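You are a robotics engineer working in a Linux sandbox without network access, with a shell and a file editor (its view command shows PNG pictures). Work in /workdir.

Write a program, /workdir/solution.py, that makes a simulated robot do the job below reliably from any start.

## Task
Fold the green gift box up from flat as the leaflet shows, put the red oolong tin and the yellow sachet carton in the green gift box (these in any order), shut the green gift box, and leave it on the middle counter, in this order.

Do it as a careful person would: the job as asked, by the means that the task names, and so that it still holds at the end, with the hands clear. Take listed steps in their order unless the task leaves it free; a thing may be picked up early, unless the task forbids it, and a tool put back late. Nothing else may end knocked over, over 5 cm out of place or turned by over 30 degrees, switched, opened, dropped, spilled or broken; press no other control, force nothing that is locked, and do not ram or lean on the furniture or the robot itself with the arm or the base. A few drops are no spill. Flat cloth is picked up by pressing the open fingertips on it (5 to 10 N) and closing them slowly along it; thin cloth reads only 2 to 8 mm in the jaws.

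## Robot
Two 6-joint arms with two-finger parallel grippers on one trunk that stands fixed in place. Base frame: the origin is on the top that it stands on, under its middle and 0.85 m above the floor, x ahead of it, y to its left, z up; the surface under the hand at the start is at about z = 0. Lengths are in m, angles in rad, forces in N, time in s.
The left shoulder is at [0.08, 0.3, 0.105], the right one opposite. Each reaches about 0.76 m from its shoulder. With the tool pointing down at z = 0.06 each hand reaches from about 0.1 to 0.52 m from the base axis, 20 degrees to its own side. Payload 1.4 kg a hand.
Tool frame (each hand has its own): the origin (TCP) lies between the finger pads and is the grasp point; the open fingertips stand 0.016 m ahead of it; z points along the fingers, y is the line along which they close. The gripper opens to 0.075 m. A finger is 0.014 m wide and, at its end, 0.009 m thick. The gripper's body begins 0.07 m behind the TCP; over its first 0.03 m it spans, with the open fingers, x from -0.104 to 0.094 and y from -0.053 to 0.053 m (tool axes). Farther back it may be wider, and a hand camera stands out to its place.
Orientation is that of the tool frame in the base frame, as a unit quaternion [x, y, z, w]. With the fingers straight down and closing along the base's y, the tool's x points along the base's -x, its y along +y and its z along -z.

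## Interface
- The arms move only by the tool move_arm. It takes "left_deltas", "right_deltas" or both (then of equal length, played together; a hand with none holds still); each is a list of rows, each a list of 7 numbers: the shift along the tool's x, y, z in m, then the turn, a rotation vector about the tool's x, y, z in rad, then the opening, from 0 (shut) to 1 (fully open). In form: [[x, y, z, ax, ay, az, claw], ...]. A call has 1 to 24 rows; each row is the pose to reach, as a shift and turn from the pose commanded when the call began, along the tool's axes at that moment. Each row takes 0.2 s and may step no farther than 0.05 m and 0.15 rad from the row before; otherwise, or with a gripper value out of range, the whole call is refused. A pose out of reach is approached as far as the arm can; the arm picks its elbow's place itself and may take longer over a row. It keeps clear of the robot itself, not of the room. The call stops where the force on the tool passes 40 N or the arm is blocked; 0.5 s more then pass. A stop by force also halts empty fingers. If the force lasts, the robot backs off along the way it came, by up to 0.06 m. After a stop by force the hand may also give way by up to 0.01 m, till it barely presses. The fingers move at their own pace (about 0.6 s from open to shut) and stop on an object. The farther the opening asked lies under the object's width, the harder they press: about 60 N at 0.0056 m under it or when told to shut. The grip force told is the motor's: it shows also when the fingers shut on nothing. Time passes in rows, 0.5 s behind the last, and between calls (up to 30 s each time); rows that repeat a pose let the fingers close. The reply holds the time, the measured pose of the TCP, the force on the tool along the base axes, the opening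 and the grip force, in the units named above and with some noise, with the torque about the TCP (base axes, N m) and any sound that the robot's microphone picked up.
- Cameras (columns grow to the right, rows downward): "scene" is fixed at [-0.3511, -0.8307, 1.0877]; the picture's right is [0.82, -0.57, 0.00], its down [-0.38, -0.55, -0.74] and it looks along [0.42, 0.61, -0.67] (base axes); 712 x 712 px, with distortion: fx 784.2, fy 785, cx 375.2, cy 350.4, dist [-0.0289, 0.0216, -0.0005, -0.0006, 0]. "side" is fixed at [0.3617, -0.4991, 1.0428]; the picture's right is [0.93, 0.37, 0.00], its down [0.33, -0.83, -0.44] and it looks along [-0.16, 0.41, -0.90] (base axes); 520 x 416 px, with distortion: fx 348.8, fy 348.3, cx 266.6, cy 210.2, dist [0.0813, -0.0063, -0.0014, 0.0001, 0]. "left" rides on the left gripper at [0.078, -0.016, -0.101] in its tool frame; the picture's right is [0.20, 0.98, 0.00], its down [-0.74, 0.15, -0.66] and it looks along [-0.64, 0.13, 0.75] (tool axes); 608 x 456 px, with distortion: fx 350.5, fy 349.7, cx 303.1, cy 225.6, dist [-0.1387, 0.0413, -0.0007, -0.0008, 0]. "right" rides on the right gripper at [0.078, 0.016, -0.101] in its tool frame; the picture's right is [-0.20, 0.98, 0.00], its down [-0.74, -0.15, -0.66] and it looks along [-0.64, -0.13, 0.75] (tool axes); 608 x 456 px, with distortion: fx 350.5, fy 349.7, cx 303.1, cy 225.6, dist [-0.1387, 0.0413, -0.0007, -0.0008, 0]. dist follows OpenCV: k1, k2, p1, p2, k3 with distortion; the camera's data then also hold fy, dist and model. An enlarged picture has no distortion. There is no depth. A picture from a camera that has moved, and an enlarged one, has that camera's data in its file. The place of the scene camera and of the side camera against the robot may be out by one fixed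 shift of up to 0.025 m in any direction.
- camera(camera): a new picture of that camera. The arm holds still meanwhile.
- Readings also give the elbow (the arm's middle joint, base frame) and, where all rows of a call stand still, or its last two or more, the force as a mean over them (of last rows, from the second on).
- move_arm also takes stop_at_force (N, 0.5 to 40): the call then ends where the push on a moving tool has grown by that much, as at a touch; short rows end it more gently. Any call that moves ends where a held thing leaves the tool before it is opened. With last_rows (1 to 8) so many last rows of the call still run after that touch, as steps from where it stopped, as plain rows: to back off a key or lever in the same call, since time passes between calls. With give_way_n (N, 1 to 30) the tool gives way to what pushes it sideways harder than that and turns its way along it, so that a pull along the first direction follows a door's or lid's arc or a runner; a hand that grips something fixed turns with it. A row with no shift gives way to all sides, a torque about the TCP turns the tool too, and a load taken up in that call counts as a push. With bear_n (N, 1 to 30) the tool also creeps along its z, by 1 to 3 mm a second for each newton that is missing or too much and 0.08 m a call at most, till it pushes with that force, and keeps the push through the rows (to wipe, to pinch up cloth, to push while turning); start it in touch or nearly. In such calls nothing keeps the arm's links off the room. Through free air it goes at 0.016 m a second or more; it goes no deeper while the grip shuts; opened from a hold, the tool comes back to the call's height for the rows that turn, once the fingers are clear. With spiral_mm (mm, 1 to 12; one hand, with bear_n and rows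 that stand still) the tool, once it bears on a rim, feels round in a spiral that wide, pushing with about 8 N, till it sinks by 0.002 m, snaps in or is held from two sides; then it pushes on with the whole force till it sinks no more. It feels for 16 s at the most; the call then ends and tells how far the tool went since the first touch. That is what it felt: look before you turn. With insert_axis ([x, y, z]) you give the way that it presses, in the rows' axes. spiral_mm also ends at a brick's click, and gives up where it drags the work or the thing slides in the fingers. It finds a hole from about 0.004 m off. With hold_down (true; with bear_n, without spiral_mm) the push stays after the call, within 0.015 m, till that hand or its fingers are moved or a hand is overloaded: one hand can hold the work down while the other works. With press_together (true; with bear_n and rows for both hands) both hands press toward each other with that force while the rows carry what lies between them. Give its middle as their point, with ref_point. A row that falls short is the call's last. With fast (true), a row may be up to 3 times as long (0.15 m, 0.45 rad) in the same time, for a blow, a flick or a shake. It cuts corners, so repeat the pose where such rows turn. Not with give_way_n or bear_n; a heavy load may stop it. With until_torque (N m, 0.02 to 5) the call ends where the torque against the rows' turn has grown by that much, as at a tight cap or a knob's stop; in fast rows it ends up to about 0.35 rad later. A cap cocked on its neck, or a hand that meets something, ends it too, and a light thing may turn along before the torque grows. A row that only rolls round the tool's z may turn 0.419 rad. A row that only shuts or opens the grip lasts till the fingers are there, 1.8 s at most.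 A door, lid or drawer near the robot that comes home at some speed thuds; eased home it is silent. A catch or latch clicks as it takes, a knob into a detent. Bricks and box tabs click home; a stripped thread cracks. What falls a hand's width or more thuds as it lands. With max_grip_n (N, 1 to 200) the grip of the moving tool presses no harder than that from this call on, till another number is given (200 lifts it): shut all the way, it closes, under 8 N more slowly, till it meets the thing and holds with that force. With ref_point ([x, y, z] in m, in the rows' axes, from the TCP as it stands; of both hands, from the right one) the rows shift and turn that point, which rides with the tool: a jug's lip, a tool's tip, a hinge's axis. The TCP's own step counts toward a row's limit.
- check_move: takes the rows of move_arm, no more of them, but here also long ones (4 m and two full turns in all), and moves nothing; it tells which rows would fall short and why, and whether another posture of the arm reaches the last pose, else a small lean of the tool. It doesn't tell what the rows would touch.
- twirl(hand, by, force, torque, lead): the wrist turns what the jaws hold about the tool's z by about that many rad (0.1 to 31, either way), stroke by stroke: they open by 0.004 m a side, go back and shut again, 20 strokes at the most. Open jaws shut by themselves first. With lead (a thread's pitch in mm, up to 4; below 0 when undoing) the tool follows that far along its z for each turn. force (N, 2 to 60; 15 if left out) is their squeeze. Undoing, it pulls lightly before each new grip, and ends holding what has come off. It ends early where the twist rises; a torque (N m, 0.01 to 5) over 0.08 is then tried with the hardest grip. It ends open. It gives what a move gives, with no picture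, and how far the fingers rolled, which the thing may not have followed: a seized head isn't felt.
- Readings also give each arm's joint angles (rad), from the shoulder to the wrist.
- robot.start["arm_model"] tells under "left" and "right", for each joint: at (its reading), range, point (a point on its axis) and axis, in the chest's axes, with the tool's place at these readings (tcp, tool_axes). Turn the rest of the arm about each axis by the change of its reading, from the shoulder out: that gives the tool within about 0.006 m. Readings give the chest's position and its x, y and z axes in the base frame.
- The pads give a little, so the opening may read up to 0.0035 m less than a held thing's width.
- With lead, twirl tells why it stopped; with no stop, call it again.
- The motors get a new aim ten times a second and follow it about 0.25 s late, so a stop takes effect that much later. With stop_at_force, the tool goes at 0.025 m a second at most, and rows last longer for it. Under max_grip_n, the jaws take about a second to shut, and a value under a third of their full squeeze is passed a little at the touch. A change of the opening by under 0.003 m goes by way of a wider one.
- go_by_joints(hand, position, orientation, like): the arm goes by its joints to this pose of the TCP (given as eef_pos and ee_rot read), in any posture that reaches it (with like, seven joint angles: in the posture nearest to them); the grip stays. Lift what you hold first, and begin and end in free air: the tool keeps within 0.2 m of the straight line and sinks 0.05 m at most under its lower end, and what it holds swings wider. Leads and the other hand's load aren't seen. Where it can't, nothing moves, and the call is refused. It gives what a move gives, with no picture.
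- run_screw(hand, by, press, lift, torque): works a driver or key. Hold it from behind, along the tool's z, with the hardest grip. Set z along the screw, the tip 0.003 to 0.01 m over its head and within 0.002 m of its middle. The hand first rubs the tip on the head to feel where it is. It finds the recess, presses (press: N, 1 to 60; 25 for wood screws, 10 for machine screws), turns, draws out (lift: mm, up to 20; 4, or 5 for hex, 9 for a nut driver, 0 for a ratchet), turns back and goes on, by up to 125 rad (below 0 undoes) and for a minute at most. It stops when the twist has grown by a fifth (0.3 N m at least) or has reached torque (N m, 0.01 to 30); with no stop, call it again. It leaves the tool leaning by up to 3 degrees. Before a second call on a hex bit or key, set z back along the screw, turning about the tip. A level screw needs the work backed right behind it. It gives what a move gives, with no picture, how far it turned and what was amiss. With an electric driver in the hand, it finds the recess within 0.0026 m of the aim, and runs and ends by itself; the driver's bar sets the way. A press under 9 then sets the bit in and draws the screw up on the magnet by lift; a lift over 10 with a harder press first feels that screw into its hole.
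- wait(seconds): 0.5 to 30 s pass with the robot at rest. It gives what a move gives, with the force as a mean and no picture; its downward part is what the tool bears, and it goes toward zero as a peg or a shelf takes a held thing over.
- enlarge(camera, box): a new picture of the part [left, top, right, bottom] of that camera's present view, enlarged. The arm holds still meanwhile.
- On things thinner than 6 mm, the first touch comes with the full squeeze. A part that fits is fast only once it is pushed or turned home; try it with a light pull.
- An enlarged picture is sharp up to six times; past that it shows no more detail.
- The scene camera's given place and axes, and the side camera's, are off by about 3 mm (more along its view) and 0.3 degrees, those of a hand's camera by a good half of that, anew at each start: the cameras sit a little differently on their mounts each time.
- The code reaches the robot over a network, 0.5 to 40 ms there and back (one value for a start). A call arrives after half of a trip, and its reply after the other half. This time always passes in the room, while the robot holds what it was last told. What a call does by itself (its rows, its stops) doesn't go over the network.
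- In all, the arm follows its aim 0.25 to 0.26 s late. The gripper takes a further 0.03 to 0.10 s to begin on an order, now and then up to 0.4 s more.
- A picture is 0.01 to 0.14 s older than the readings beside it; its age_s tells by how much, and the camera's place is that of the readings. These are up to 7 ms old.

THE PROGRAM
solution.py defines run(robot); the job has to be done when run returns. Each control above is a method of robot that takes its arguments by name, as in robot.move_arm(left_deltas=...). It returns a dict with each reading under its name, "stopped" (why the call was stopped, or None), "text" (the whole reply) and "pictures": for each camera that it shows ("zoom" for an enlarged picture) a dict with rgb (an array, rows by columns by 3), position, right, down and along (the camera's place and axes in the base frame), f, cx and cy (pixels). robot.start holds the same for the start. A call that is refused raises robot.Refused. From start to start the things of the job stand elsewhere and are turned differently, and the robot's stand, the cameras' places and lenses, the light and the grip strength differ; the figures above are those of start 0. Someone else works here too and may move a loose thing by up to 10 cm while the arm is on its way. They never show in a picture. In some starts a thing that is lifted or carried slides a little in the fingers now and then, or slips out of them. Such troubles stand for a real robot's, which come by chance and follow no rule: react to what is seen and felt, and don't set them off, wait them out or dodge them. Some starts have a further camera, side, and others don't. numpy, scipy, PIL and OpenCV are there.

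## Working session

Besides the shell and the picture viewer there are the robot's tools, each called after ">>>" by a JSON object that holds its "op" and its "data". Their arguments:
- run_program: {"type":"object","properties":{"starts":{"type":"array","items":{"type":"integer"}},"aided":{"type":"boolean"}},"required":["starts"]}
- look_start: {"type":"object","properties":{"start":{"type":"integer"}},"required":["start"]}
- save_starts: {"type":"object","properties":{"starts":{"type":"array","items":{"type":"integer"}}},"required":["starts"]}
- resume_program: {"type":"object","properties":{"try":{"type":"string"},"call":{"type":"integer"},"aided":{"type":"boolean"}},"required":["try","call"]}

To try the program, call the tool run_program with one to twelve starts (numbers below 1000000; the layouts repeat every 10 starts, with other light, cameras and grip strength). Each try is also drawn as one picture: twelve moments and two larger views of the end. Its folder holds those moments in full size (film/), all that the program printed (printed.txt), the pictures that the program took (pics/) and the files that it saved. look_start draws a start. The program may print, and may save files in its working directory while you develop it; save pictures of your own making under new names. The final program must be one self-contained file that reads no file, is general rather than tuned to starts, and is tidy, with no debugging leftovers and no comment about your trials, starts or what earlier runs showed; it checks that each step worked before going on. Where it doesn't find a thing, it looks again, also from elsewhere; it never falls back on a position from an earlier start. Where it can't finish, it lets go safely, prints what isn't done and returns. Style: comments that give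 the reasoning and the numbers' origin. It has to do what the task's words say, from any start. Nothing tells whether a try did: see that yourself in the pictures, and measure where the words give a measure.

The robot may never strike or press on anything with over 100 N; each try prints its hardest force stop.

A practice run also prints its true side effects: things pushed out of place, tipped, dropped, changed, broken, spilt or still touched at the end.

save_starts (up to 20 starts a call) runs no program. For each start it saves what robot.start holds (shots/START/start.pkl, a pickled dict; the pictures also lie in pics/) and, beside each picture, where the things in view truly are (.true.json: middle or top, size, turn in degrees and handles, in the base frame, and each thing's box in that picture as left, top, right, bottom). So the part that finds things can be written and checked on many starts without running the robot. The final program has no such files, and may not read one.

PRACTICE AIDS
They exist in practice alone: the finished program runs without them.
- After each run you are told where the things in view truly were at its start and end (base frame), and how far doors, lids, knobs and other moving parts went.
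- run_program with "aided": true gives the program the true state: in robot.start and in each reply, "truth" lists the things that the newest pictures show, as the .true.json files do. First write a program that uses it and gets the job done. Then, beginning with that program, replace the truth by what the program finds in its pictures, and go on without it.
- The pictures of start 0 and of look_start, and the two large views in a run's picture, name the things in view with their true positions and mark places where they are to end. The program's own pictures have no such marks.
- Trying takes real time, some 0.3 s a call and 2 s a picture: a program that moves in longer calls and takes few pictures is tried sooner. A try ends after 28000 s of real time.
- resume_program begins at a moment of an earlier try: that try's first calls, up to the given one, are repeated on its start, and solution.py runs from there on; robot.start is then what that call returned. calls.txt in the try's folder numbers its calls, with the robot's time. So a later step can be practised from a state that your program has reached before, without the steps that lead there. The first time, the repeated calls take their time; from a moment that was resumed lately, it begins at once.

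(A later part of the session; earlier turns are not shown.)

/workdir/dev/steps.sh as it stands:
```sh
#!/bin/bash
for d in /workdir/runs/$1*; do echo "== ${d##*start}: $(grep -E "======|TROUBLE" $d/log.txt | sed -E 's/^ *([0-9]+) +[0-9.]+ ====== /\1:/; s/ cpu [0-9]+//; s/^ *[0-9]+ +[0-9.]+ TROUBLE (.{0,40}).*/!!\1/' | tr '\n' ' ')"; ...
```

>>> {"op": "run_program", "data": {"starts": [150,151,152,153,154,155,156,157,158,159], "aided": true}}

```text
start 150: the program ran to its end; ended at 1112 s after 600 calls; force stops 0; side effects: none; picture: runs/093_start150/film.png
truly, at the start (base frame, m): green gift box middle [0.097, 0.134, 0.002], turned -96.0 degrees; red oolong tin middle [0.303, 0.415, 0.009], turned 27.0 degrees; green gift box inside top [0.101, 0.134, 0.003], turned -96.0 degrees; yellow sachet carton middle [0.279, -0.076, 0.009], turned -88.0 degrees; middle counter top [0.23, 0.12, 0.0], turned -90.0 degrees; gift box leaflet middle [0.501, 0.184, 0.133], turned -90.0 degrees; green gift box left lid wing middle [0.268, 0.211, 0.002], turned to 0.0 degrees (shut 90.0, open 0.0); green gift box tuck flap middle [0.335, 0.11, 0.002], turned to -0.0 degrees (shut 90.0, open 0.0); green gift box left back ear middle [0.187, 0.228, 0.002], turned to 0.0 degrees (shut 90.0, open 0.0); green gift box lid middle [0.258, 0.118, 0.002], turned to -0.0 degrees (shut 90.0, open 0.0); green gift box back wall middle [0.179, 0.126, 0.002], turned to -0.0 degrees (shut 90.0, open 0.0); green gift box left inner wall middle [0.115, 0.314, 0.002], turned to -0.0 degrees (shut 90.0, open 0.0); green gift box left wall top middle [0.112, 0.281, 0.002], turned to -0.0 degrees (shut 90.0, open 0.0); green gift box left outer wall middle [0.108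, 0.247, 0.002], turned to -0.0 degrees (shut 90.0, open 0.0); green gift box right lid wing middle [0.249, 0.024, 0.002], turned to 0.0 degrees (shut 90.0, open 0.0); white cutlery holder middle [0.444, -0.588, 0.317], turned -88.0 degrees
truly, at the end (base frame, m): green gift box middle [0.258, -0.023, 0.002], turned -108.0 degrees; red oolong tin middle [0.265, -0.026, 0.029], turned -107.0 degrees; green gift box inside top [0.262, -0.025, 0.003], turned -108.0 degrees; yellow sachet carton middle [0.269, -0.022, 0.012], turned -108.0 degrees; middle counter top [0.23, 0.12, 0.0], turned -90.0 degrees; gift box leaflet middle [0.501, 0.184, 0.133], turned -90.0 degrees; green gift box right back ear middle [0.261, -0.108, 0.03], turned to 89.5 degrees (shut 90.0, open 0.0); green gift box right wall top middle [0.234, -0.1, 0.063], turned to 88.3 degrees (shut 90.0, open 0.0); green gift box right outer wall middle [0.233, -0.103, 0.032], turned to 89.5 degrees (shut 90.0, open 0.0); green gift box right inner wall middle [0.235, -0.096, 0.033], turned to 91.1 degrees (shut 90.0, open 0.0); green gift box left wall top middle [0.283, 0.053, 0.063], turned to 86.2 degrees (shut 90.0, open 0.0); green gift box left front ear middle [0.255, 0.062, 0.031], turned to 89.4 degrees (shut 90.0, open 0.0); green gift box right lid wing middle [0.239, -0.088, 0.038], turned to 101.5 degrees (shut 90.0, open 0.0); green gift box left outer wall middle [0.284, 0.056, 0.032], turned to 89.6 degrees (shut 90.0, open 0.0); green gift box left inner wall middle [0.282, 0.049, 0.033], turned to 93.1 degrees (shut 90.0, open 0.0); green gift box left back ear middle [0.31, 0.044, 0.03], turned to 89.5 degrees (shut 90.0, open 0.0)
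truly, parts that move: green gift box left lid wing turns from 90 (shut) to 0 (open) degrees: 0 at the start, -0.8 to 172 on the way, 100.8 at the end; green gift box tuck flap turns from 90 (shut) to 0 (open) degrees: -0 at the start, -0 to 113.2 on the way, 88.2 at the end; green gift box left back ear turns from 90 (shut) to 0 (open) degrees: 0 at the start, -34.6 to 140.8 on the way, 89.5 at the end; green gift box lid turns from 90 (shut) to 0 (open) degrees: -0 at the start, -1.6 to 91.4 on the way, 91.4 at the end; green gift box back wall turns from 90 (shut) to 0 (open) degrees: -0 at the start, -0.1 to 150.1 on the way, 91.3 at the end; green gift box left inner wall turns from 90 (shut) to 0 (open) degrees: -0 at the start, -6.8 to 110.7 on the way, 93.1 at the end; green gift box left wall top turns from 90 (shut) to 0 (open) degrees: -0 at the start, -0 to 98.4 on the way, 86.2 at the end; green gift box left outer wall turns from 90 (shut) to 0 (open) degrees: -0 at the start, -0 to 89.9 on the way, 89.6 at the end
Starting afresh after pack: stopped in row 5 (left hand): the held thing left the tool; the commanded pose is now the measured one
27 steps; last fold_w-1@544 shut_lid@572 None@599 missing 0 cpu 168 MB 226

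start 151: the program ran to its end; ended at 1039 s after 550 calls; force stops 0; side effects: none; picture: runs/093_start151/film.png
truly, at the start (base frame, m): green gift box middle [0.147, 0.045, 0.002], turned -122.0 degrees; red oolong tin middle [0.187, 0.395, 0.009], turned -172.0 degrees; green gift box inside top [0.15, 0.043, 0.003], turned -122.0 degrees; yellow sachet carton middle [0.318, -0.242, 0.009], turned 147.0 degrees; middle counter top [0.23, 0.02, 0.0], turned -90.0 degrees; green gift box tuck flap middle [0.349, -0.082, 0.002], turned to -0.0 degrees (shut 90.0, open 0.0); green gift box right lid wing middle [0.234, -0.121, 0.002], turned to 0.0 degrees (shut 90.0, open 0.0); green gift box left inner wall middle [0.243, 0.198, 0.002], turned to -0.0 degrees (shut 90.0, open 0.0); green gift box lid middle [0.285, -0.042, 0.002], turned to -0.0 degrees (shut 90.0, open 0.0); green gift box left wall top middle [0.226, 0.17, 0.002], turned to -0.0 degrees (shut 90.0, open 0.0); green gift box left front ear middle [0.133, 0.175, 0.002], turned to -0.0 degrees (shut 90.0, open 0.0); green gift box left outer wall middle [0.208, 0.141, 0.002], turned to -0.0 degrees (shut 90.0, open 0.0); green gift box right back ear middle [0.161, -0.085, 0.002], turned to 0.0 degrees (shut 90.0, open 0.0); green gift box left lid wing middle [0.335, 0.038, 0.002], turned to 0.0 degrees (shut 90.0, open 0.0); green gift box back wall middle [0.217, 0.001, 0.002], turned to -0.0 degrees (shut 90.0, open 0.0); green gift box left back ear middle [0.27, 0.089, 0.002], turned to 0.0 degrees (shut 90.0, open 0.0)
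truly, at the end (base frame, m): green gift box middle [0.251, -0.021, 0.002], turned -108.0 degrees; red oolong tin middle [0.257, -0.03, 0.029], turned 74.0 degrees; green gift box inside top [0.255, -0.022, 0.003], turned -108.0 degrees; yellow sachet carton middle [0.26, -0.017, 0.012], turned -108.0 degrees; middle counter top [0.23, 0.02, 0.0], turned -90.0 degrees; green gift box right back ear middle [0.254, -0.106, 0.03], turned to 89.5 degrees (shut 90.0, open 0.0); green gift box right wall top middle [0.227, -0.097, 0.062], turned to 91.4 degrees (shut 90.0, open 0.0); green gift box right outer wall middle [0.226, -0.101, 0.032], turned to 89.5 degrees (shut 90.0, open 0.0); green gift box left wall top middle [0.276, 0.055, 0.063], turned to 84.0 degrees (shut 90.0, open 0.0); green gift box left front ear middle [0.248, 0.064, 0.031], turned to 89.4 degrees (shut 90.0, open 0.0); green gift box right inner wall middle [0.228, -0.094, 0.033], turned to 87.9 degrees (shut 90.0, open 0.0); green gift box left outer wall middle [0.277, 0.059, 0.032], turned to 89.6 degrees (shut 90.0, open 0.0); green gift box right lid wing middle [0.232, -0.086, 0.038], turned to 101.3 degrees (shut 90.0, open 0.0); green gift box left inner wall middle [0.274, 0.052, 0.034], turned to 95.3 degrees (shut 90.0, open 0.0); green gift box left back ear middle [0.302, 0.047, 0.03], turned to 89.5 degrees (shut 90.0, open 0.0); gift box leaflet middle [0.502, 0.108, 0.133], turned -90.0 degrees
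truly, parts that move: green gift box tuck flap turns from 90 (shut) to 0 (open) degrees: -0 at the start, -0 to 114 on the way, 88.2 at the end; green gift box right lid wing turns from 90 (shut) to 0 (open) degrees: 0 at the start, -1.4 to 172 on the way, 101.3 at the end; green gift box left inner wall turns from 90 (shut) to 0 (open) degrees: -0 at the start, -7.3 to 108.9 on the way, 95.3 at the end; green gift box lid turns from 90 (shut) to 0 (open) degrees: -0 at the start, -2.6 to 91.4 on the way, 91.4 at the end; green gift box left wall top turns from 90 (shut) to 0 (open) degrees: -0 at the start, -0 to 99.4 on the way, 84 at the end; green gift box left front ear turns from 90 (shut) to 0 (open) degrees: -0 at the start, -17 to 137.7 on the way, 89.4 at the end; green gift box left outer wall turns from 90 (shut) to 0 (open) degrees: -0 at the start, -0.5 to 90.1 on the way, 89.6 at the end; green gift box right back ear turns from 90 (shut) to 0 (open) degrees: 0 at the start, -37.4 to 139.5 on the way, 89.5 at the end
25 steps; last fold_w-1@495 shut_lid@524 None@549 missing 0 cpu 163 MB 221

start 152: the program ran to its end; ended at 1016 s after 541 calls; force stops 0; side effects: none; picture: runs/093_start152/film.png
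truly, at the start (base frame, m): green gift box middle [0.115, 0.104, 0.002], turned -89.0 degrees; red oolong tin middle [0.262, 0.338, 0.009], turned 163.0 degrees; green gift box inside top [0.119, 0.104, 0.003], turned -89.0 degrees; yellow sachet carton middle [0.218, -0.121, 0.009], turned -13.0 degrees; middle counter top [0.23, 0.02, 0.0], turned -90.0 degrees; green gift box left lid wing middle [0.276, 0.201, 0.002], turned to 0.0 degrees (shut 90.0, open 0.0); gift box leaflet middle [0.498, 0.1, 0.133], turned -90.0 degrees; green gift box tuck flap middle [0.354, 0.108, 0.002], turned to -0.0 degrees (shut 90.0, open 0.0); green gift box left back ear middle [0.194, 0.208, 0.002], turned to 0.0 degrees (shut 90.0, open 0.0); green gift box lid middle [0.278, 0.107, 0.002], turned to -0.0 degrees (shut 90.0, open 0.0); green gift box back wall middle [0.198, 0.105, 0.002], turned to -0.0 degrees (shut 90.0, open 0.0); green gift box left inner wall middle [0.112, 0.284, 0.002], turned to -0.0 degrees (shut 90.0, open 0.0); green gift box left wall top middle [0.113, 0.251, 0.002], turned to -0.0 degrees (shut 90.0, open 0.0); green gift box left outer wall middle [0.113, 0.218, 0.002], turned to -0.0 degrees (shut 90.0, open 0.0); green gift box right lid wing middle [0.28, 0.013, 0.002], turned to 0.0 degrees (shut 90.0, open 0.0); green gift box right inner wall middle [0.119, -0.077, 0.002], turned to -0.0 degrees (shut 90.0, open 0.0)
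truly, at the end (base frame, m): green gift box middle [0.247, -0.027, 0.002], turned -107.0 degrees; red oolong tin middle [0.252, -0.031, 0.029], turned 74.0 degrees; green gift box inside top [0.251, -0.028, 0.003], turned -107.0 degrees; yellow sachet carton middle [0.258, -0.02, 0.012], turned 72.0 degrees; middle counter top [0.23, 0.02, 0.0], turned -90.0 degrees; green gift box right back ear middle [0.251, -0.112, 0.03], turned to 89.5 degrees (shut 90.0, open 0.0); green gift box right wall top middle [0.224, -0.104, 0.063], turned to 89.6 degrees (shut 90.0, open 0.0); green gift box right outer wall middle [0.223, -0.107, 0.032], turned to 89.5 degrees (shut 90.0, open 0.0); green gift box right inner wall middle [0.225, -0.1, 0.033], turned to 89.8 degrees (shut 90.0, open 0.0); green gift box right lid wing middle [0.228, -0.092, 0.038], turned to 101.3 degrees (shut 90.0, open 0.0); green gift box left wall top middle [0.27, 0.05, 0.063], turned to 86.4 degrees (shut 90.0, open 0.0); green gift box left front ear middle [0.241, 0.059, 0.031], turned to 89.4 degrees (shut 90.0, open 0.0); green gift box left outer wall middle [0.271, 0.053, 0.032], turned to 89.5 degrees (shut 90.0, open 0.0); green gift box left inner wall middle [0.269, 0.046, 0.033], turned to 92.9 degrees (shut 90.0, open 0.0); green gift box right front ear middle [0.195, -0.095, 0.031], turned to 89.4 degrees (shut 90.0, open 0.0); green gift box left back ear middle [0.297, 0.042, 0.03], turned to 89.5 degrees (shut 90.0, open 0.0)
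truly, parts that move: green gift box left lid wing turns from 90 (shut) to 0 (open) degrees: 0 at the start, -0.8 to 172 on the way, 101.9 at the end; green gift box tuck flap turns from 90 (shut) to 0 (open) degrees: -0 at the start, -0 to 112.8 on the way, 88.2 at the end; green gift box left back ear turns from 90 (shut) to 0 (open) degrees: 0 at the start, -31 to 142.5 on the way, 89.5 at the end; green gift box lid turns from 90 (shut) to 0 (open) degrees: -0 at the start, -1.7 to 91.4 on the way, 91.4 at the end; green gift box back wall turns from 90 (shut) to 0 (open) degrees: -0 at the start, -0.1 to 149.2 on the way, 91.3 at the end; green gift box left inner wall turns from 90 (shut) to 0 (open) degrees: -0 at the start, -12.1 to 110.4 on the way, 92.9 at the end; green gift box left wall top turns from 90 (shut) to 0 (open) degrees: -0 at the start, -0 to 99.3 on the way, 86.4 at the end; green gift box left outer wall turns from 90 (shut) to 0 (open) degrees: -0 at the start, -0.1 to 90.4 on the way, 89.5 at the end
25 steps; last fold_w-1@490 shut_lid@516 None@540 missing 0 cpu 147 MB 226

start 153: the program ran to its end; ended at 1082 s after 567 calls; force stops 0; side effects: none; picture: runs/093_start153/film.png
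truly, at the start (base frame, m): green gift box middle [0.133, 0.041, 0.002], turned -84.0 degrees; red oolong tin middle [0.328, 0.323, 0.009], turned -174.0 degrees; green gift box inside top [0.137, 0.041, 0.003], turned -84.0 degrees; yellow sachet carton middle [0.315, -0.208, 0.009], turned -25.0 degrees; middle counter top [0.23, 0.02, 0.0], turned -90.0 degrees; gift box leaflet middle [0.498, 0.119, 0.133], turned -90.0 degrees; green gift box left lid wing middle [0.284, 0.152, 0.002], turned to 0.0 degrees (shut 90.0, open 0.0); green gift box tuck flap middle [0.371, 0.067, 0.002], turned to -0.0 degrees (shut 90.0, open 0.0); green gift box left back ear middle [0.202, 0.152, 0.002], turned to 0.0 degrees (shut 90.0, open 0.0); green gift box lid middle [0.294, 0.059, 0.002], turned to -0.0 degrees (shut 90.0, open 0.0); green gift box right lid wing middle [0.305, -0.035, 0.002], turned to 0.0 degrees (shut 90.0, open 0.0); green gift box right inner wall middle [0.153, -0.139, 0.002], turned to -0.0 degrees (shut 90.0, open 0.0); green gift box left inner wall middle [0.113, 0.221, 0.002], turned to -0.0 degrees (shut 90.0, open 0.0); green gift box right back ear middle [0.224, -0.052, 0.002], turned to 0.0 degrees (shut 90.0, open 0.0); green gift box left wall top middle [0.117, 0.188, 0.002], turned to -0.0 degrees (shut 90.0, open 0.0); green gift box back wall middle [0.215, 0.05, 0.002], turned to -0.0 degrees (shut 90.0, open 0.0)
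truly, at the end (base frame, m): green gift box middle [0.246, -0.024, 0.002], turned -108.0 degrees; red oolong tin middle [0.258, -0.03, 0.029], turned 72.0 degrees; green gift box inside top [0.25, -0.025, 0.003], turned -108.0 degrees; yellow sachet carton middle [0.258, -0.023, 0.012], turned 72.0 degrees; middle counter top [0.23, 0.02, 0.0], turned -90.0 degrees; green gift box right back ear middle [0.249, -0.109, 0.03], turned to 89.5 degrees (shut 90.0, open 0.0); green gift box right wall top middle [0.222, -0.1, 0.063], turned to 82.5 degrees (shut 90.0, open 0.0); green gift box right outer wall middle [0.221, -0.103, 0.032], turned to 89.6 degrees (shut 90.0, open 0.0); green gift box left wall top middle [0.271, 0.053, 0.063], turned to 82.6 degrees (shut 90.0, open 0.0); green gift box right inner wall middle [0.223, -0.097, 0.034], turned to 96.8 degrees (shut 90.0, open 0.0); green gift box left front ear middle [0.243, 0.061, 0.031], turned to 89.4 degrees (shut 90.0, open 0.0); green gift box left outer wall middle [0.272, 0.056, 0.032], turned to 89.6 degrees (shut 90.0, open 0.0); green gift box right lid wing middle [0.227, -0.089, 0.038], turned to 101.5 degrees (shut 90.0, open 0.0); gift box leaflet middle [0.498, 0.119, 0.133], turned -90.0 degrees; green gift box left inner wall middle [0.269, 0.049, 0.034], turned to 96.6 degrees (shut 90.0, open 0.0); green gift box left back ear middle [0.298, 0.044, 0.03], turned to 89.5 degrees (shut 90.0, open 0.0)
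truly, parts that move: green gift box left lid wing turns from 90 (shut) to 0 (open) degrees: 0 at the start, -0.8 to 172 on the way, 101.6 at the end; green gift box tuck flap turns from 90 (shut) to 0 (open) degrees: -0 at the start, -0 to 115.5 on the way, 88.2 at the end; green gift box left back ear turns from 90 (shut) to 0 (open) degrees: 0 at the start, -27.8 to 143.6 on the way, 89.5 at the end; green gift box lid turns from 90 (shut) to 0 (open) degrees: -0 at the start, -2.5 to 91.4 on the way, 91.4 at the end; green gift box right lid wing turns from 90 (shut) to 0 (open) degrees: 0 at the start, -0.5 to 172 on the way, 101.5 at the end; green gift box right inner wall turns from 90 (shut) to 0 (open) degrees: -0 at the start, -7.1 to 110.3 on the way, 96.8 at the end; green gift box left inner wall turns from 90 (shut) to 0 (open) degrees: -0 at the start, -8.9 to 113.9 on the way, 96.6 at the end; green gift box right back ear turns from 90 (shut) to 0 (open) degrees: 0 at the start, -27.8 to 138.1 on the way, 89.5 at the end
26 steps; last fold_w-1@506 shut_lid@535 None@566 missing 0 cpu 159 MB 223

start 154: the program ran to its end; ended at 1033 s after 547 calls; force stops 0; side effects: none; picture: runs/093_start154/film.png
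truly, at the start (base frame, m): green gift box middle [0.108, 0.108, 0.002], turned -92.0 degrees; red oolong tin middle [0.233, 0.341, 0.009], turned 123.0 degrees; green gift box inside top [0.112, 0.108, 0.003], turned -92.0 degrees; yellow sachet carton middle [0.248, -0.098, 0.009], turned -125.0 degrees; middle counter top [0.23, 0.02, 0.0], turned -90.0 degrees; gift box leaflet middle [0.502, 0.128, 0.133], turned -90.0 degrees; green gift box left lid wing middle [0.273, 0.197, 0.002], turned to 0.0 degrees (shut 90.0, open 0.0); green gift box tuck flap middle [0.347, 0.101, 0.002], turned to -0.0 degrees (shut 90.0, open 0.0); green gift box left back ear middle [0.191, 0.208, 0.002], turned to 0.0 degrees (shut 90.0, open 0.0); green gift box lid middle [0.27, 0.103, 0.002], turned to -0.0 degrees (shut 90.0, open 0.0); green gift box back wall middle [0.19, 0.105, 0.002], turned to -0.0 degrees (shut 90.0, open 0.0); green gift box left inner wall middle [0.113, 0.289, 0.002], turned to -0.0 degrees (shut 90.0, open 0.0); green gift box left wall top middle [0.112, 0.256, 0.002], turned to -0.0 degrees (shut 90.0, open 0.0); green gift box left outer wall middle [0.111, 0.222, 0.002], turned to -0.0 degrees (shut 90.0, open 0.0); green gift box right lid wing middle [0.267, 0.009, 0.002], turned to 0.0 degrees (shut 90.0, open 0.0); green gift box right back ear middle [0.185, 0.003, 0.002], turned to 0.0 degrees (shut 90.0, open 0.0)
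truly, at the end (base frame, m): green gift box middle [0.257, -0.02, 0.002], turned -107.0 degrees; red oolong tin middle [0.266, -0.024, 0.029], turned 72.0 degrees; green gift box inside top [0.261, -0.021, 0.003], turned -107.0 degrees; yellow sachet carton middle [0.269, -0.019, 0.012], turned -105.0 degrees; middle counter top [0.23, 0.02, 0.0], turned -90.0 degrees; green gift box right back ear middle [0.26, -0.105, 0.03], turned to 89.5 degrees (shut 90.0, open 0.0); green gift box right wall top middle [0.233, -0.096, 0.063], turned to 86.3 degrees (shut 90.0, open 0.0); gift box leaflet middle [0.502, 0.128, 0.133], turned -90.0 degrees; green gift box left wall top middle [0.281, 0.057, 0.063], turned to 86.7 degrees (shut 90.0, open 0.0); green gift box right outer wall middle [0.232, -0.099, 0.032], turned to 89.6 degrees (shut 90.0, open 0.0); green gift box left front ear middle [0.253, 0.066, 0.031], turned to 89.4 degrees (shut 90.0, open 0.0); green gift box left outer wall middle [0.282, 0.06, 0.032], turned to 89.5 degrees (shut 90.0, open 0.0); green gift box right inner wall middle [0.235, -0.093, 0.033], turned to 93.0 degrees (shut 90.0, open 0.0); green gift box right lid wing middle [0.238, -0.084, 0.038], turned to 102.4 degrees (shut 90.0, open 0.0); green gift box left inner wall middle [0.28, 0.053, 0.033], turned to 92.6 degrees (shut 90.0, open 0.0); green gift box left back ear middle [0.308, 0.048, 0.03], turned to 89.5 degrees (shut 90.0, open 0.0)
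truly, parts that move: green gift box left lid wing turns from 90 (shut) to 0 (open) degrees: 0 at the start, -0.7 to 172 on the way, 100.7 at the end; green gift box tuck flap turns from 90 (shut) to 0 (open) degrees: -0 at the start, -0 to 115.4 on the way, 88.2 at the end; green gift box left back ear turns from 90 (shut) to 0 (open) degrees: 0 at the start, -27.8 to 144.3 on the way, 89.5 at the end; green gift box lid turns from 90 (shut) to 0 (open) degrees: -0 at the start, -1.8 to 91.4 on the way, 91.4 at the end; green gift box back wall turns from 90 (shut) to 0 (open) degrees: -0 at the start, -0.1 to 148.2 on the way, 91.3 at the end; green gift box left inner wall turns from 90 (shut) to 0 (open) degrees: -0 at the start, -7.2 to 110.5 on the way, 92.6 at the end; green gift box left wall top turns from 90 (shut) to 0 (open) degrees: -0 at the start, -0 to 99.3 on the way, 86.7 at the end; green gift box left outer wall turns from 90 (shut) to 0 (open) degrees: -0 at the start, -0 to 90.4 on the way, 89.5 at the end
24 steps; last fold_w-1@489 shut_lid@522 None@546 missing 0 cpu 147 MB 224

start 155: the program ran to its end; ended at 1026 s after 548 calls; force stops 0; side effects: none; picture: runs/093_start155/film.png
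truly, at the start (base frame, m): green gift box middle [0.139, 0.029, 0.002], turned -93.0 degrees; red oolong tin middle [0.27, 0.369, 0.009], turned 16.0 degrees; green gift box inside top [0.143, 0.029, 0.003], turned -93.0 degrees; yellow sachet carton middle [0.25, -0.222, 0.009], turned -67.0 degrees; middle counter top [0.23, 0.02, 0.0], turned -90.0 degrees; gift box leaflet middle [0.502, 0.092, 0.133], turned -90.0 degrees; green gift box left lid wing middle [0.307, 0.114, 0.002], turned to 0.0 degrees (shut 90.0, open 0.0); green gift box left back ear middle [0.225, 0.127, 0.002], turned to 0.0 degrees (shut 90.0, open 0.0); green gift box right lid wing middle [0.296, -0.074, 0.002], turned to 0.0 degrees (shut 90.0, open 0.0); green gift box left inner wall middle [0.149, 0.21, 0.002], turned to -0.0 degrees (shut 90.0, open 0.0); green gift box left wall top middle [0.147, 0.177, 0.002], turned to -0.0 degrees (shut 90.0, open 0.0); green gift box tuck flap middle [0.377, 0.016, 0.002], turned to -0.0 degrees (shut 90.0, open 0.0); green gift box right back ear middle [0.213, -0.078, 0.002], turned to 0.0 degrees (shut 90.0, open 0.0); green gift box lid middle [0.301, 0.02, 0.002], turned to -0.0 degrees (shut 90.0, open 0.0); green gift box left outer wall middle [0.145, 0.143, 0.002], turned to -0.0 degrees (shut 90.0, open 0.0); green gift box right inner wall middle [0.128, -0.151, 0.002], turned to -0.0 degrees (shut 90.0, open 0.0)
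truly, at the end (base frame, m): green gift box middle [0.239, -0.017, 0.002], turned -108.0 degrees; red oolong tin middle [0.246, -0.024, 0.029], turned -108.0 degrees; green gift box inside top [0.243, -0.019, 0.003], turned -108.0 degrees; yellow sachet carton middle [0.25, -0.014, 0.012], turned 71.0 degrees; middle counter top [0.23, 0.02, 0.0], turned -90.0 degrees; green gift box right back ear middle [0.241, -0.102, 0.03], turned to 89.5 degrees (shut 90.0, open 0.0); green gift box right wall top middle [0.214, -0.094, 0.063], turned to 90.8 degrees (shut 90.0, open 0.0); green gift box left wall top middle [0.264, 0.059, 0.063], turned to 87.8 degrees (shut 90.0, open 0.0); green gift box left front ear middle [0.236, 0.068, 0.031], turned to 89.4 degrees (shut 90.0, open 0.0); green gift box right outer wall middle [0.213, -0.097, 0.032], turned to 89.5 degrees (shut 90.0, open 0.0); green gift box left outer wall middle [0.265, 0.062, 0.032], turned to 89.5 degrees (shut 90.0, open 0.0); green gift box right inner wall middle [0.215, -0.09, 0.033], turned to 88.5 degrees (shut 90.0, open 0.0); green gift box right lid wing middle [0.219, -0.082, 0.038], turned to 101.3 degrees (shut 90.0, open 0.0); green gift box left inner wall middle [0.263, 0.055, 0.033], turned to 91.5 degrees (shut 90.0, open 0.0); green gift box left back ear middle [0.291, 0.05, 0.03], turned to 89.5 degrees (shut 90.0, open 0.0); green gift box left lid wing middle [0.261, 0.047, 0.038], turned to 101.1 degrees (shut 90.0, open 0.0)
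truly, parts that move: green gift box left lid wing turns from 90 (shut) to 0 (open) degrees: 0 at the start, -0.7 to 171.9 on the way, 101.1 at the end; green gift box left back ear turns from 90 (shut) to 0 (open) degrees: 0 at the start, -36.8 to 148.4 on the way, 89.5 at the end; green gift box right lid wing turns from 90 (shut) to 0 (open) degrees: 0 at the start, -1.4 to 172 on the way, 101.3 at the end; green gift box left inner wall turns from 90 (shut) to 0 (open) degrees: -0 at the start, -9.3 to 111.6 on the way, 91.5 at the end; green gift box left wall top turns from 90 (shut) to 0 (open) degrees: -0 at the start, -0 to 98.6 on the way, 87.8 at the end; green gift box tuck flap turns from 90 (shut) to 0 (open) degrees: -0 at the start, -0 to 113 on the way, 88.2 at the end; green gift box right back ear turns from 90 (shut) to 0 (open) degrees: 0 at the start, -36.8 to 144.2 on the way, 89.5 at the end; green gift box lid turns from 90 (shut) to 0 (open) degrees: -0 at the start, -2.8 to 91.4 on the way, 91.4 at the end
25 steps; last fold_w-1@488 shut_lid@515 None@546 missing 0 cpu 156 MB 225

start 156: the program ran to its end; ended at 1055 s after 551 calls; force stops 0; side effects: none; picture: runs/093_start156/film.png
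truly, at the start (base frame, m): green gift box middle [0.122, 0.132, 0.002], turned -77.0 degrees; red oolong tin middle [0.328, 0.458, 0.009], turned 105.0 degrees; green gift box inside top [0.126, 0.133, 0.003], turned -77.0 degrees; yellow sachet carton middle [0.387, -0.088, 0.009], turned 106.0 degrees; middle counter top [0.23, 0.12, 0.0], turned -90.0 degrees; green gift box left inner wall middle [0.082, 0.309, 0.002], turned to -0.0 degrees (shut 90.0, open 0.0); green gift box left lid wing middle [0.259, 0.26, 0.002], turned to 0.0 degrees (shut 90.0, open 0.0); green gift box left wall top middle [0.089, 0.277, 0.002], turned to -0.0 degrees (shut 90.0, open 0.0); green gift box left back ear middle [0.178, 0.25, 0.002], turned to 0.0 degrees (shut 90.0, open 0.0); green gift box left outer wall middle [0.097, 0.244, 0.002], turned to -0.0 degrees (shut 90.0, open 0.0); white cutlery holder middle [0.444, -0.588, 0.317], turned -88.0 degrees; green gift box right inner wall middle [0.162, -0.044, 0.002], turned to -0.0 degrees (shut 90.0, open 0.0); green gift box left front ear middle [0.021, 0.215, 0.002], turned to -0.0 degrees (shut 90.0, open 0.0); folded tissue middle [0.117, -0.522, 0.001]; green gift box lid middle [0.28, 0.168, 0.002], turned to -0.0 degrees (shut 90.0, open 0.0); green gift box tuck flap middle [0.355, 0.185, 0.002], turned to -0.0 degrees (shut 90.0, open 0.0)
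truly, at the end (base frame, m): green gift box middle [0.244, -0.022, 0.002], turned -109.0 degrees; red oolong tin middle [0.251, -0.024, 0.029], turned 72.0 degrees; middle counter top [0.23, 0.12, 0.0], turned -90.0 degrees; gift box leaflet middle [0.497, 0.217, 0.133], turned -92.0 degrees; green gift box right back ear middle [0.245, -0.107, 0.03], turned to 89.5 degrees (shut 90.0, open 0.0); green gift box right wall top middle [0.218, -0.098, 0.062], turned to 91.7 degrees (shut 90.0, open 0.0); green gift box right outer wall middle [0.217, -0.101, 0.032], turned to 89.5 degrees (shut 90.0, open 0.0); green gift box right inner wall middle [0.219, -0.095, 0.033], turned to 87.6 degrees (shut 90.0, open 0.0); green gift box right lid wing middle [0.224, -0.086, 0.038], turned to 102.2 degrees (shut 90.0, open 0.0); green gift box left wall top middle [0.269, 0.054, 0.063], turned to 84.7 degrees (shut 90.0, open 0.0); green gift box left front ear middle [0.241, 0.063, 0.031], turned to 89.4 degrees (shut 90.0, open 0.0); green gift box left outer wall middle [0.27, 0.057, 0.032], turned to 89.6 degrees (shut 90.0, open 0.0); green gift box left inner wall middle [0.268, 0.05, 0.034], turned to 94.6 degrees (shut 90.0, open 0.0); green gift box left back ear middle [0.296, 0.045, 0.03], turned to 89.5 degrees (shut 90.0, open 0.0); green gift box right front ear middle [0.19, -0.089, 0.031], turned to 89.4 degrees (shut 90.0, open 0.0); green gift box left lid wing middle [0.267, 0.042, 0.038], turned to 101.0 degrees (shut 90.0, open 0.0)
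truly, parts that move: green gift box left inner wall turns from 90 (shut) to 0 (open) degrees: -0 at the start, -7.6 to 111.6 on the way, 94.6 at the end; green gift box left lid wing turns from 90 (shut) to 0 (open) degrees: 0 at the start, -0.6 to 172 on the way, 101 at the end; green gift box left wall top turns from 90 (shut) to 0 (open) degrees: -0 at the start, -0 to 98.6 on the way, 84.7 at the end; green gift box left back ear turns from 90 (shut) to 0 (open) degrees: 0 at the start, -36.7 to 144.5 on the way, 89.5 at the end; green gift box left outer wall turns from 90 (shut) to 0 (open) degrees: -0 at the start, -0.3 to 90 on the way, 89.6 at the end; green gift box right inner wall turns from 90 (shut) to 0 (open) degrees: -0 at the start, -7.9 to 109.2 on the way, 87.6 at the end; green gift box left front ear turns from 90 (shut) to 0 (open) degrees: -0 at the start, -13 to 138.6 on the way, 89.4 at the end; green gift box lid turns from 90 (shut) to 0 (open) degrees: -0 at the start, -2.6 to 91.4 on the way, 91.4 at the end
25 steps; last fold_w-1@486 shut_lid@518 None@550 missing 0 cpu 155 MB 225

start 157: the program ran to its end; ended at 1087 s after 575 calls; force stops 0; side effects: none; picture: runs/093_start157/film.png
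truly, at the start (base frame, m): green gift box middle [0.096, 0.127, 0.002], turned -88.0 degrees; red oolong tin middle [0.297, 0.433, 0.009], turned -178.0 degrees; green gift box inside top [0.1, 0.127, 0.003], turned -88.0 degrees; yellow sachet carton middle [0.194, -0.14, 0.009], turned -164.0 degrees; middle counter top [0.23, 0.12, 0.0], turned -90.0 degrees; green gift box left inner wall middle [0.089, 0.308, 0.002], turned to -0.0 degrees (shut 90.0, open 0.0); green gift box left wall top middle [0.09, 0.275, 0.002], turned to -0.0 degrees (shut 90.0, open 0.0); green gift box left back ear middle [0.172, 0.233, 0.002], turned to 0.0 degrees (shut 90.0, open 0.0); green gift box left lid wing middle [0.255, 0.228, 0.002], turned to 0.0 degrees (shut 90.0, open 0.0); green gift box left outer wall middle [0.091, 0.241, 0.002], turned to -0.0 degrees (shut 90.0, open 0.0); white cutlery holder middle [0.444, -0.588, 0.317], turned -88.0 degrees; green gift box left front ear middle [0.011, 0.226, 0.002], turned to -0.0 degrees (shut 90.0, open 0.0); folded tissue middle [0.117, -0.522, 0.001]; green gift box right lid wing middle [0.263, 0.04, 0.002], turned to 0.0 degrees (shut 90.0, open 0.0); green gift box right inner wall middle [0.104, -0.054, 0.002], turned to -0.0 degrees (shut 90.0, open 0.0); green gift box right back ear middle [0.181, 0.028, 0.002], turned to 0.0 degrees (shut 90.0, open 0.0)
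truly, at the end (base frame, m): green gift box middle [0.25, -0.015, 0.002], turned -107.0 degrees; red oolong tin middle [0.258, -0.018, 0.029], turned 73.0 degrees; yellow sachet carton middle [0.26, -0.016, 0.012], turned -108.0 degrees; middle counter top [0.23, 0.12, 0.0], turned -90.0 degrees; gift box leaflet middle [0.496, 0.193, 0.133], turned -89.0 degrees; green gift box right back ear middle [0.253, -0.1, 0.03], turned to 89.5 degrees (shut 90.0, open 0.0); green gift box left wall top middle [0.274, 0.062, 0.063], turned to 85.4 degrees (shut 90.0, open 0.0); green gift box left front ear middle [0.246, 0.071, 0.031], turned to 89.4 degrees (shut 90.0, open 0.0); green gift box left outer wall middle [0.275, 0.065, 0.032], turned to 89.6 degrees (shut 90.0, open 0.0); green gift box right wall top middle [0.226, -0.091, 0.063], turned to 87.8 degrees (shut 90.0, open 0.0); green gift box right outer wall middle [0.225, -0.094, 0.032], turned to 89.5 degrees (shut 90.0, open 0.0); green gift box left inner wall middle [0.273, 0.058, 0.033], turned to 93.9 degrees (shut 90.0, open 0.0); green gift box right inner wall middle [0.227, -0.088, 0.033], turned to 91.5 degrees (shut 90.0, open 0.0); green gift box left back ear middle [0.301, 0.053, 0.03], turned to 89.5 degrees (shut 90.0, open 0.0); green gift box right lid wing middle [0.231, -0.08, 0.038], turned to 101.2 degrees (shut 90.0, open 0.0); green gift box left lid wing middle [0.272, 0.05, 0.038], turned to 100.5 degrees (shut 90.0, open 0.0)
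truly, parts that move: green gift box left inner wall turns from 90 (shut) to 0 (open) degrees: -0 at the start, -7 to 110.6 on the way, 93.9 at the end; green gift box left wall top turns from 90 (shut) to 0 (open) degrees: -0 at the start, -0 to 99.6 on the way, 85.4 at the end; green gift box left back ear turns from 90 (shut) to 0 (open) degrees: 0 at the start, -35.9 to 140.4 on the way, 89.5 at the end; green gift box left lid wing turns from 90 (shut) to 0 (open) degrees: 0 at the start, -0.8 to 172 on the way, 100.5 at the end; green gift box left outer wall turns from 90 (shut) to 0 (open) degrees: -0 at the start, -0 to 90.4 on the way, 89.6 at the end; green gift box left front ear turns from 90 (shut) to 0 (open) degrees: -0 at the start, -10.8 to 136 on the way, 89.4 at the end; green gift box right lid wing turns from 90 (shut) to 0 (open) degrees: 0 at the start, -1.3 to 172 on the way, 101.2 at the end; green gift box right inner wall turns from 90 (shut) to 0 (open) degrees: -0 at the start, -10.1 to 112.9 on the way, 91.5 at the end
26 steps; last fold_w-1@530 shut_lid@548 None@574 missing 0 cpu 153 MB 225

start 158: the program ran to its end; ended at 1160 s after 617 calls; force stops 0; side effects: none; picture: runs/093_start158/film.png
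truly, at the start (base frame, m): green gift box middle [0.064, 0.15, 0.002], turned -80.0 degrees; red oolong tin middle [0.26, 0.398, 0.009], turned 19.0 degrees; green gift box inside top [0.068, 0.15, 0.003], turned -80.0 degrees; yellow sachet carton middle [0.242, -0.176, 0.009], turned 88.0 degrees; middle counter top [0.18, 0.07, 0.0], turned -90.0 degrees; green gift box left lid wing middle [0.208, 0.27, 0.002], turned to 0.0 degrees (shut 90.0, open 0.0); green gift box tuck flap middle [0.3, 0.19, 0.002], turned to -0.0 degrees (shut 90.0, open 0.0); green gift box lid middle [0.224, 0.177, 0.002], turned to -0.0 degrees (shut 90.0, open 0.0); green gift box left back ear middle [0.126, 0.264, 0.002], turned to 0.0 degrees (shut 90.0, open 0.0); gift box leaflet middle [0.451, 0.119, 0.133], turned -91.0 degrees; green gift box back wall middle [0.145, 0.163, 0.002], turned to -0.0 degrees (shut 90.0, open 0.0); green gift box right lid wing middle [0.24, 0.084, 0.002], turned to 0.0 degrees (shut 90.0, open 0.0); green gift box left outer wall middle [0.045, 0.262, 0.002], turned to -0.0 degrees (shut 90.0, open 0.0); green gift box left wall top middle [0.039, 0.295, 0.002], turned to -0.0 degrees (shut 90.0, open 0.0); green gift box left inner wall middle [0.034, 0.328, 0.002], turned to -0.0 degrees (shut 90.0, open 0.0); green gift box right back ear middle [0.161, 0.062, 0.002], turned to 0.0 degrees (shut 90.0, open 0.0)
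truly, at the end (base frame, m): green gift box middle [0.241, -0.028, 0.002], turned -109.0 degrees; red oolong tin middle [0.25, -0.032, 0.029], turned -111.0 degrees; green gift box inside top [0.245, -0.029, 0.003], turned -109.0 degrees; yellow sachet carton middle [0.251, -0.024, 0.012], turned 71.0 degrees; middle counter top [0.18, 0.07, 0.0], turned -90.0 degrees; gift box leaflet middle [0.451, 0.119, 0.133], turned -91.0 degrees; green gift box right back ear middle [0.242, -0.113, 0.03], turned to 89.5 degrees (shut 90.0, open 0.0); green gift box right wall top middle [0.216, -0.104, 0.063], turned to 84.7 degrees (shut 90.0, open 0.0); green gift box left wall top middle [0.267, 0.048, 0.063], turned to 82.5 degrees (shut 90.0, open 0.0); green gift box right outer wall middle [0.215, -0.107, 0.032], turned to 89.6 degrees (shut 90.0, open 0.0); green gift box left front ear middle [0.239, 0.058, 0.031], turned to 89.4 degrees (shut 90.0, open 0.0); green gift box left outer wall middle [0.268, 0.051, 0.032], turned to 89.6 degrees (shut 90.0, open 0.0); green gift box right inner wall middle [0.217, -0.1, 0.034], turned to 94.6 degrees (shut 90.0, open 0.0); green gift box right lid wing middle [0.221, -0.092, 0.038], turned to 102.0 degrees (shut 90.0, open 0.0); green gift box left inner wall middle [0.266, 0.045, 0.034], turned to 96.8 degrees (shut 90.0, open 0.0); green gift box left back ear middle [0.294, 0.039, 0.03], turned to 89.5 degrees (shut 90.0, open 0.0)
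truly, parts that move: green gift box left lid wing turns from 90 (shut) to 0 (open) degrees: 0 at the start, -0.9 to 172 on the way, 101.2 at the end; green gift box tuck flap turns from 90 (shut) to 0 (open) degrees: -0 at the start, -0 to 113.4 on the way, 88.2 at the end; green gift box lid turns from 90 (shut) to 0 (open) degrees: -0 at the start, -1.5 to 91.4 on the way, 91.4 at the end; green gift box left back ear turns from 90 (shut) to 0 (open) degrees: 0 at the start, -26.7 to 143.1 on the way, 89.5 at the end; green gift box back wall turns from 90 (shut) to 0 (open) degrees: -0 at the start, -0.1 to 147.6 on the way, 91.3 at the end; green gift box right lid wing turns from 90 (shut) to 0 (open) degrees: 0 at the start, -0.3 to 172 on the way, 102 at the end; green gift box left outer wall turns from 90 (shut) to 0 (open) degrees: -0 at the start, -0.1 to 90.2 on the way, 89.6 at the end; green gift box left wall top turns from 90 (shut) to 0 (open) degrees: -0 at the start, -0 to 98.9 on the way, 82.5 at the end
Starting afresh after pack: stopped in row 8 (left hand): the held thing left the tool; the commanded pose is now the measured one
Starting afresh after pack: stopped in row 1 (left hand): the held thing left the tool; the commanded pose is now the measured one
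29 steps; last fold_w-1@561 shut_lid@590 None@616 missing 0 cpu 178 MB 224

start 159: the program ran to its end; ended at 917 s after 509 calls; force stops 0; side effects: none; picture: runs/093_start159/film.png
truly, at the start (base frame, m): green gift box middle [0.133, 0.069, 0.002], turned -102.0 degrees; red oolong tin middle [0.289, 0.321, 0.009], turned 114.0 degrees; green gift box inside top [0.137, 0.068, 0.003], turned -102.0 degrees; yellow sachet carton middle [0.372, -0.156, 0.009], turned 23.0 degrees; middle counter top [0.23, 0.02, 0.0], turned -90.0 degrees; gift box leaflet middle [0.504, 0.117, 0.133], turned -90.0 degrees; green gift box left lid wing middle [0.311, 0.128, 0.002], turned to 0.0 degrees (shut 90.0, open 0.0); green gift box left back ear middle [0.233, 0.153, 0.002], turned to 0.0 degrees (shut 90.0, open 0.0); green gift box left inner wall middle [0.17, 0.246, 0.002], turned to -0.0 degrees (shut 90.0, open 0.0); green gift box left wall top middle [0.163, 0.213, 0.002], turned to -0.0 degrees (shut 90.0, open 0.0); green gift box left outer wall middle [0.156, 0.18, 0.002], turned to -0.0 degrees (shut 90.0, open 0.0); green gift box right lid wing middle [0.273, -0.057, 0.002], turned to 0.0 degrees (shut 90.0, open 0.0); green gift box tuck flap middle [0.367, 0.02, 0.002], turned to -0.0 degrees (shut 90.0, open 0.0); green gift box lid middle [0.292, 0.035, 0.002], turned to -0.0 degrees (shut 90.0, open 0.0); green gift box back wall middle [0.213, 0.052, 0.002], turned to -0.0 degrees (shut 90.0, open 0.0); green gift box right back ear middle [0.191, -0.048, 0.002], turned to 0.0 degrees (shut 90.0, open 0.0)
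truly, at the end (base frame, m): green gift box middle [0.241, -0.035, 0.002], turned -90.0 degrees; red oolong tin middle [0.255, 0.404, 0.009], turned -177.0 degrees; green gift box inside top [0.245, -0.035, 0.003], turned -90.0 degrees; yellow sachet carton middle [0.258, -0.396, 0.009], turned -1.0 degrees; middle counter top [0.23, 0.02, 0.0], turned -90.0 degrees; green gift box right inner wall middle [0.241, -0.215, 0.003], turned to 0.3 degrees (shut 90.0, open 0.0); green gift box right lid wing middle [0.309, -0.129, 0.111], turned to 0.3 degrees (shut 90.0, open 0.0); green gift box right back ear middle [0.301, -0.137, 0.03], turned to -11.1 degrees (shut 90.0, open 0.0); green gift box right wall top middle [0.241, -0.182, 0.002], turned to 0.6 degrees (shut 90.0, open 0.0); green gift box right outer wall middle [0.241, -0.149, 0.002], turned to 0.4 degrees (shut 90.0, open 0.0); green gift box left wall top middle [0.242, 0.088, 0.052], turned to 32.8 degrees (shut 90.0, open 0.0); green gift box left lid wing middle [0.31, 0.059, 0.111], turned to 1.1 degrees (shut 90.0, open 0.0); green gift box right front ear middle [0.183, -0.136, 0.03], turned to -9.3 degrees (shut 90.0, open 0.0); green gift box left inner wall middle [0.242, 0.062, 0.069], turned to 70.1 degrees (shut 90.0, open 0.0); green gift box left outer wall middle [0.242, 0.068, 0.025], turned to 50.5 degrees (shut 90.0, open 0.0); gift box leaflet middle [0.504, 0.117, 0.133], turned -90.0 degrees
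truly, parts that move: green gift box left lid wing turns from 90 (shut) to 0 (open) degrees: 0 at the start, -0.6 to 5.9 on the way, 1.1 at the end; green gift box left back ear turns from 90 (shut) to 0 (open) degrees: 0 at the start, -27.8 to 144 on the way, 83.9 at the end; green gift box left inner wall turns from 90 (shut) to 0 (open) degrees: -0 at the start, -10.3 to 130.1 on the way, 70.1 at the end; green gift box left wall top turns from 90 (shut) to 0 (open) degrees: -0 at the start, -0 to 62.4 on the way, 32.8 at the end; green gift box left outer wall turns from 90 (shut) to 0 (open) degrees: -0 at the start, -1 to 90.5 on the way, 50.5 at the end; green gift box right lid wing turns from 90 (shut) to 0 (open) degrees: 0 at the start, 0 to 1 on the way, 0.3 at the end; green gift box tuck flap turns from 90 (shut) to 0 (open) degrees: -0 at the start, -0 to 90.8 on the way, 47 at the end; green gift box lid turns from 90 (shut) to 0 (open) degrees: -0 at the start, -0.1 to 11.4 on the way, 0.1 at the end
Giving up: there is no way on from the step roll_side
26 steps; last roll_side1@464 roll_side1@483 roll_side1@502 missing 4 cpu 142 MB 224
```

```bash
cd /workdir; cp bak/final_092.py solution.py; dev/steps.sh 093_start159; cat dev/lg.sh; ls runs/093_start159 | head -50
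```

```text
== 159: 31:set_aside tin 48:set_aside carton 74:pull_back 85:lift_tuck 107:lift_tuck 119:raise_lid 146:lift_front 167:lift_front 181:fold_back 206:break_top 1 242:fold_ear 1 back 264:fold_ear 1 front 275:raise_side 1 298:set_back_upright 1 308:roll_side 1 324:set_back_upright 1 334:roll_side 1 353:roll_side 1 369:roll_side 1 388:roll_side 1 407:roll_side 1 426:roll_side 1 445:roll_side 1 464:roll_side 1 483:roll_side 1 502:roll_side 1 
#!/bin/bash
# lg.sh RUN_START from to [width]
awk -v a=$2 -v b=$3 '$1>=a && $1<=b' /workdir/runs/$1*/log.txt | grep -v "wait<checkpoint" | sed -E 's/(\| )?head pan, tilt: \[[^]]*\]//; s/ +/ /g; s/\[ /[/g; s/ cpu[0-9.]+$//; s/ move / /; s/stops so far: [0-9]+, the hardest at [0-9]+ N( \|)?//; s/; the commanded pose is now the measured one//; s/\(the readings are from after the stop\)//; s/take_route<//; s/ n0 / /; s/UPDATE/U/; s/travel<way_is_free<face/face/' | cut -c1-${4:-200}
calls.txt
ck.txt
ck_107.pkl
ck_119.pkl
ck_146.pkl
ck_167.pkl
ck_181.pkl
ck_206.pkl
ck_242.pkl
ck_264.pkl
ck_275.pkl
ck_298.pkl
ck_308.pkl
ck_31.pkl
ck_324.pkl
ck_334.pkl
ck_353.pkl
ck_369.pkl
ck_388.pkl
ck_407.pkl
ck_426.pkl
ck_445.pkl
ck_464.pkl
ck_48.pkl
ck_483.pkl
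ck_502.pkl
ck_74.pkl
ck_85.pkl
film
film.png
lk_0_lank.pkl
lk_106_date.pkl
lk_10_rate.pkl
lk_110_date.pkl
lk_118_date.pkl
lk_124_date.pkl
lk_129_date.pkl
lk_12_rate.pkl
lk_132_date.pkl
lk_145_date.pkl
lk_14_rate.pkl
lk_150_date.pkl
lk_156_date.pkl
lk_166_date.pkl
lk_170_date.pkl
lk_17_rate.pkl
lk_180_date.pkl
lk_185_date.pkl
lk_191_date.pkl
lk_194_date.pkl
```

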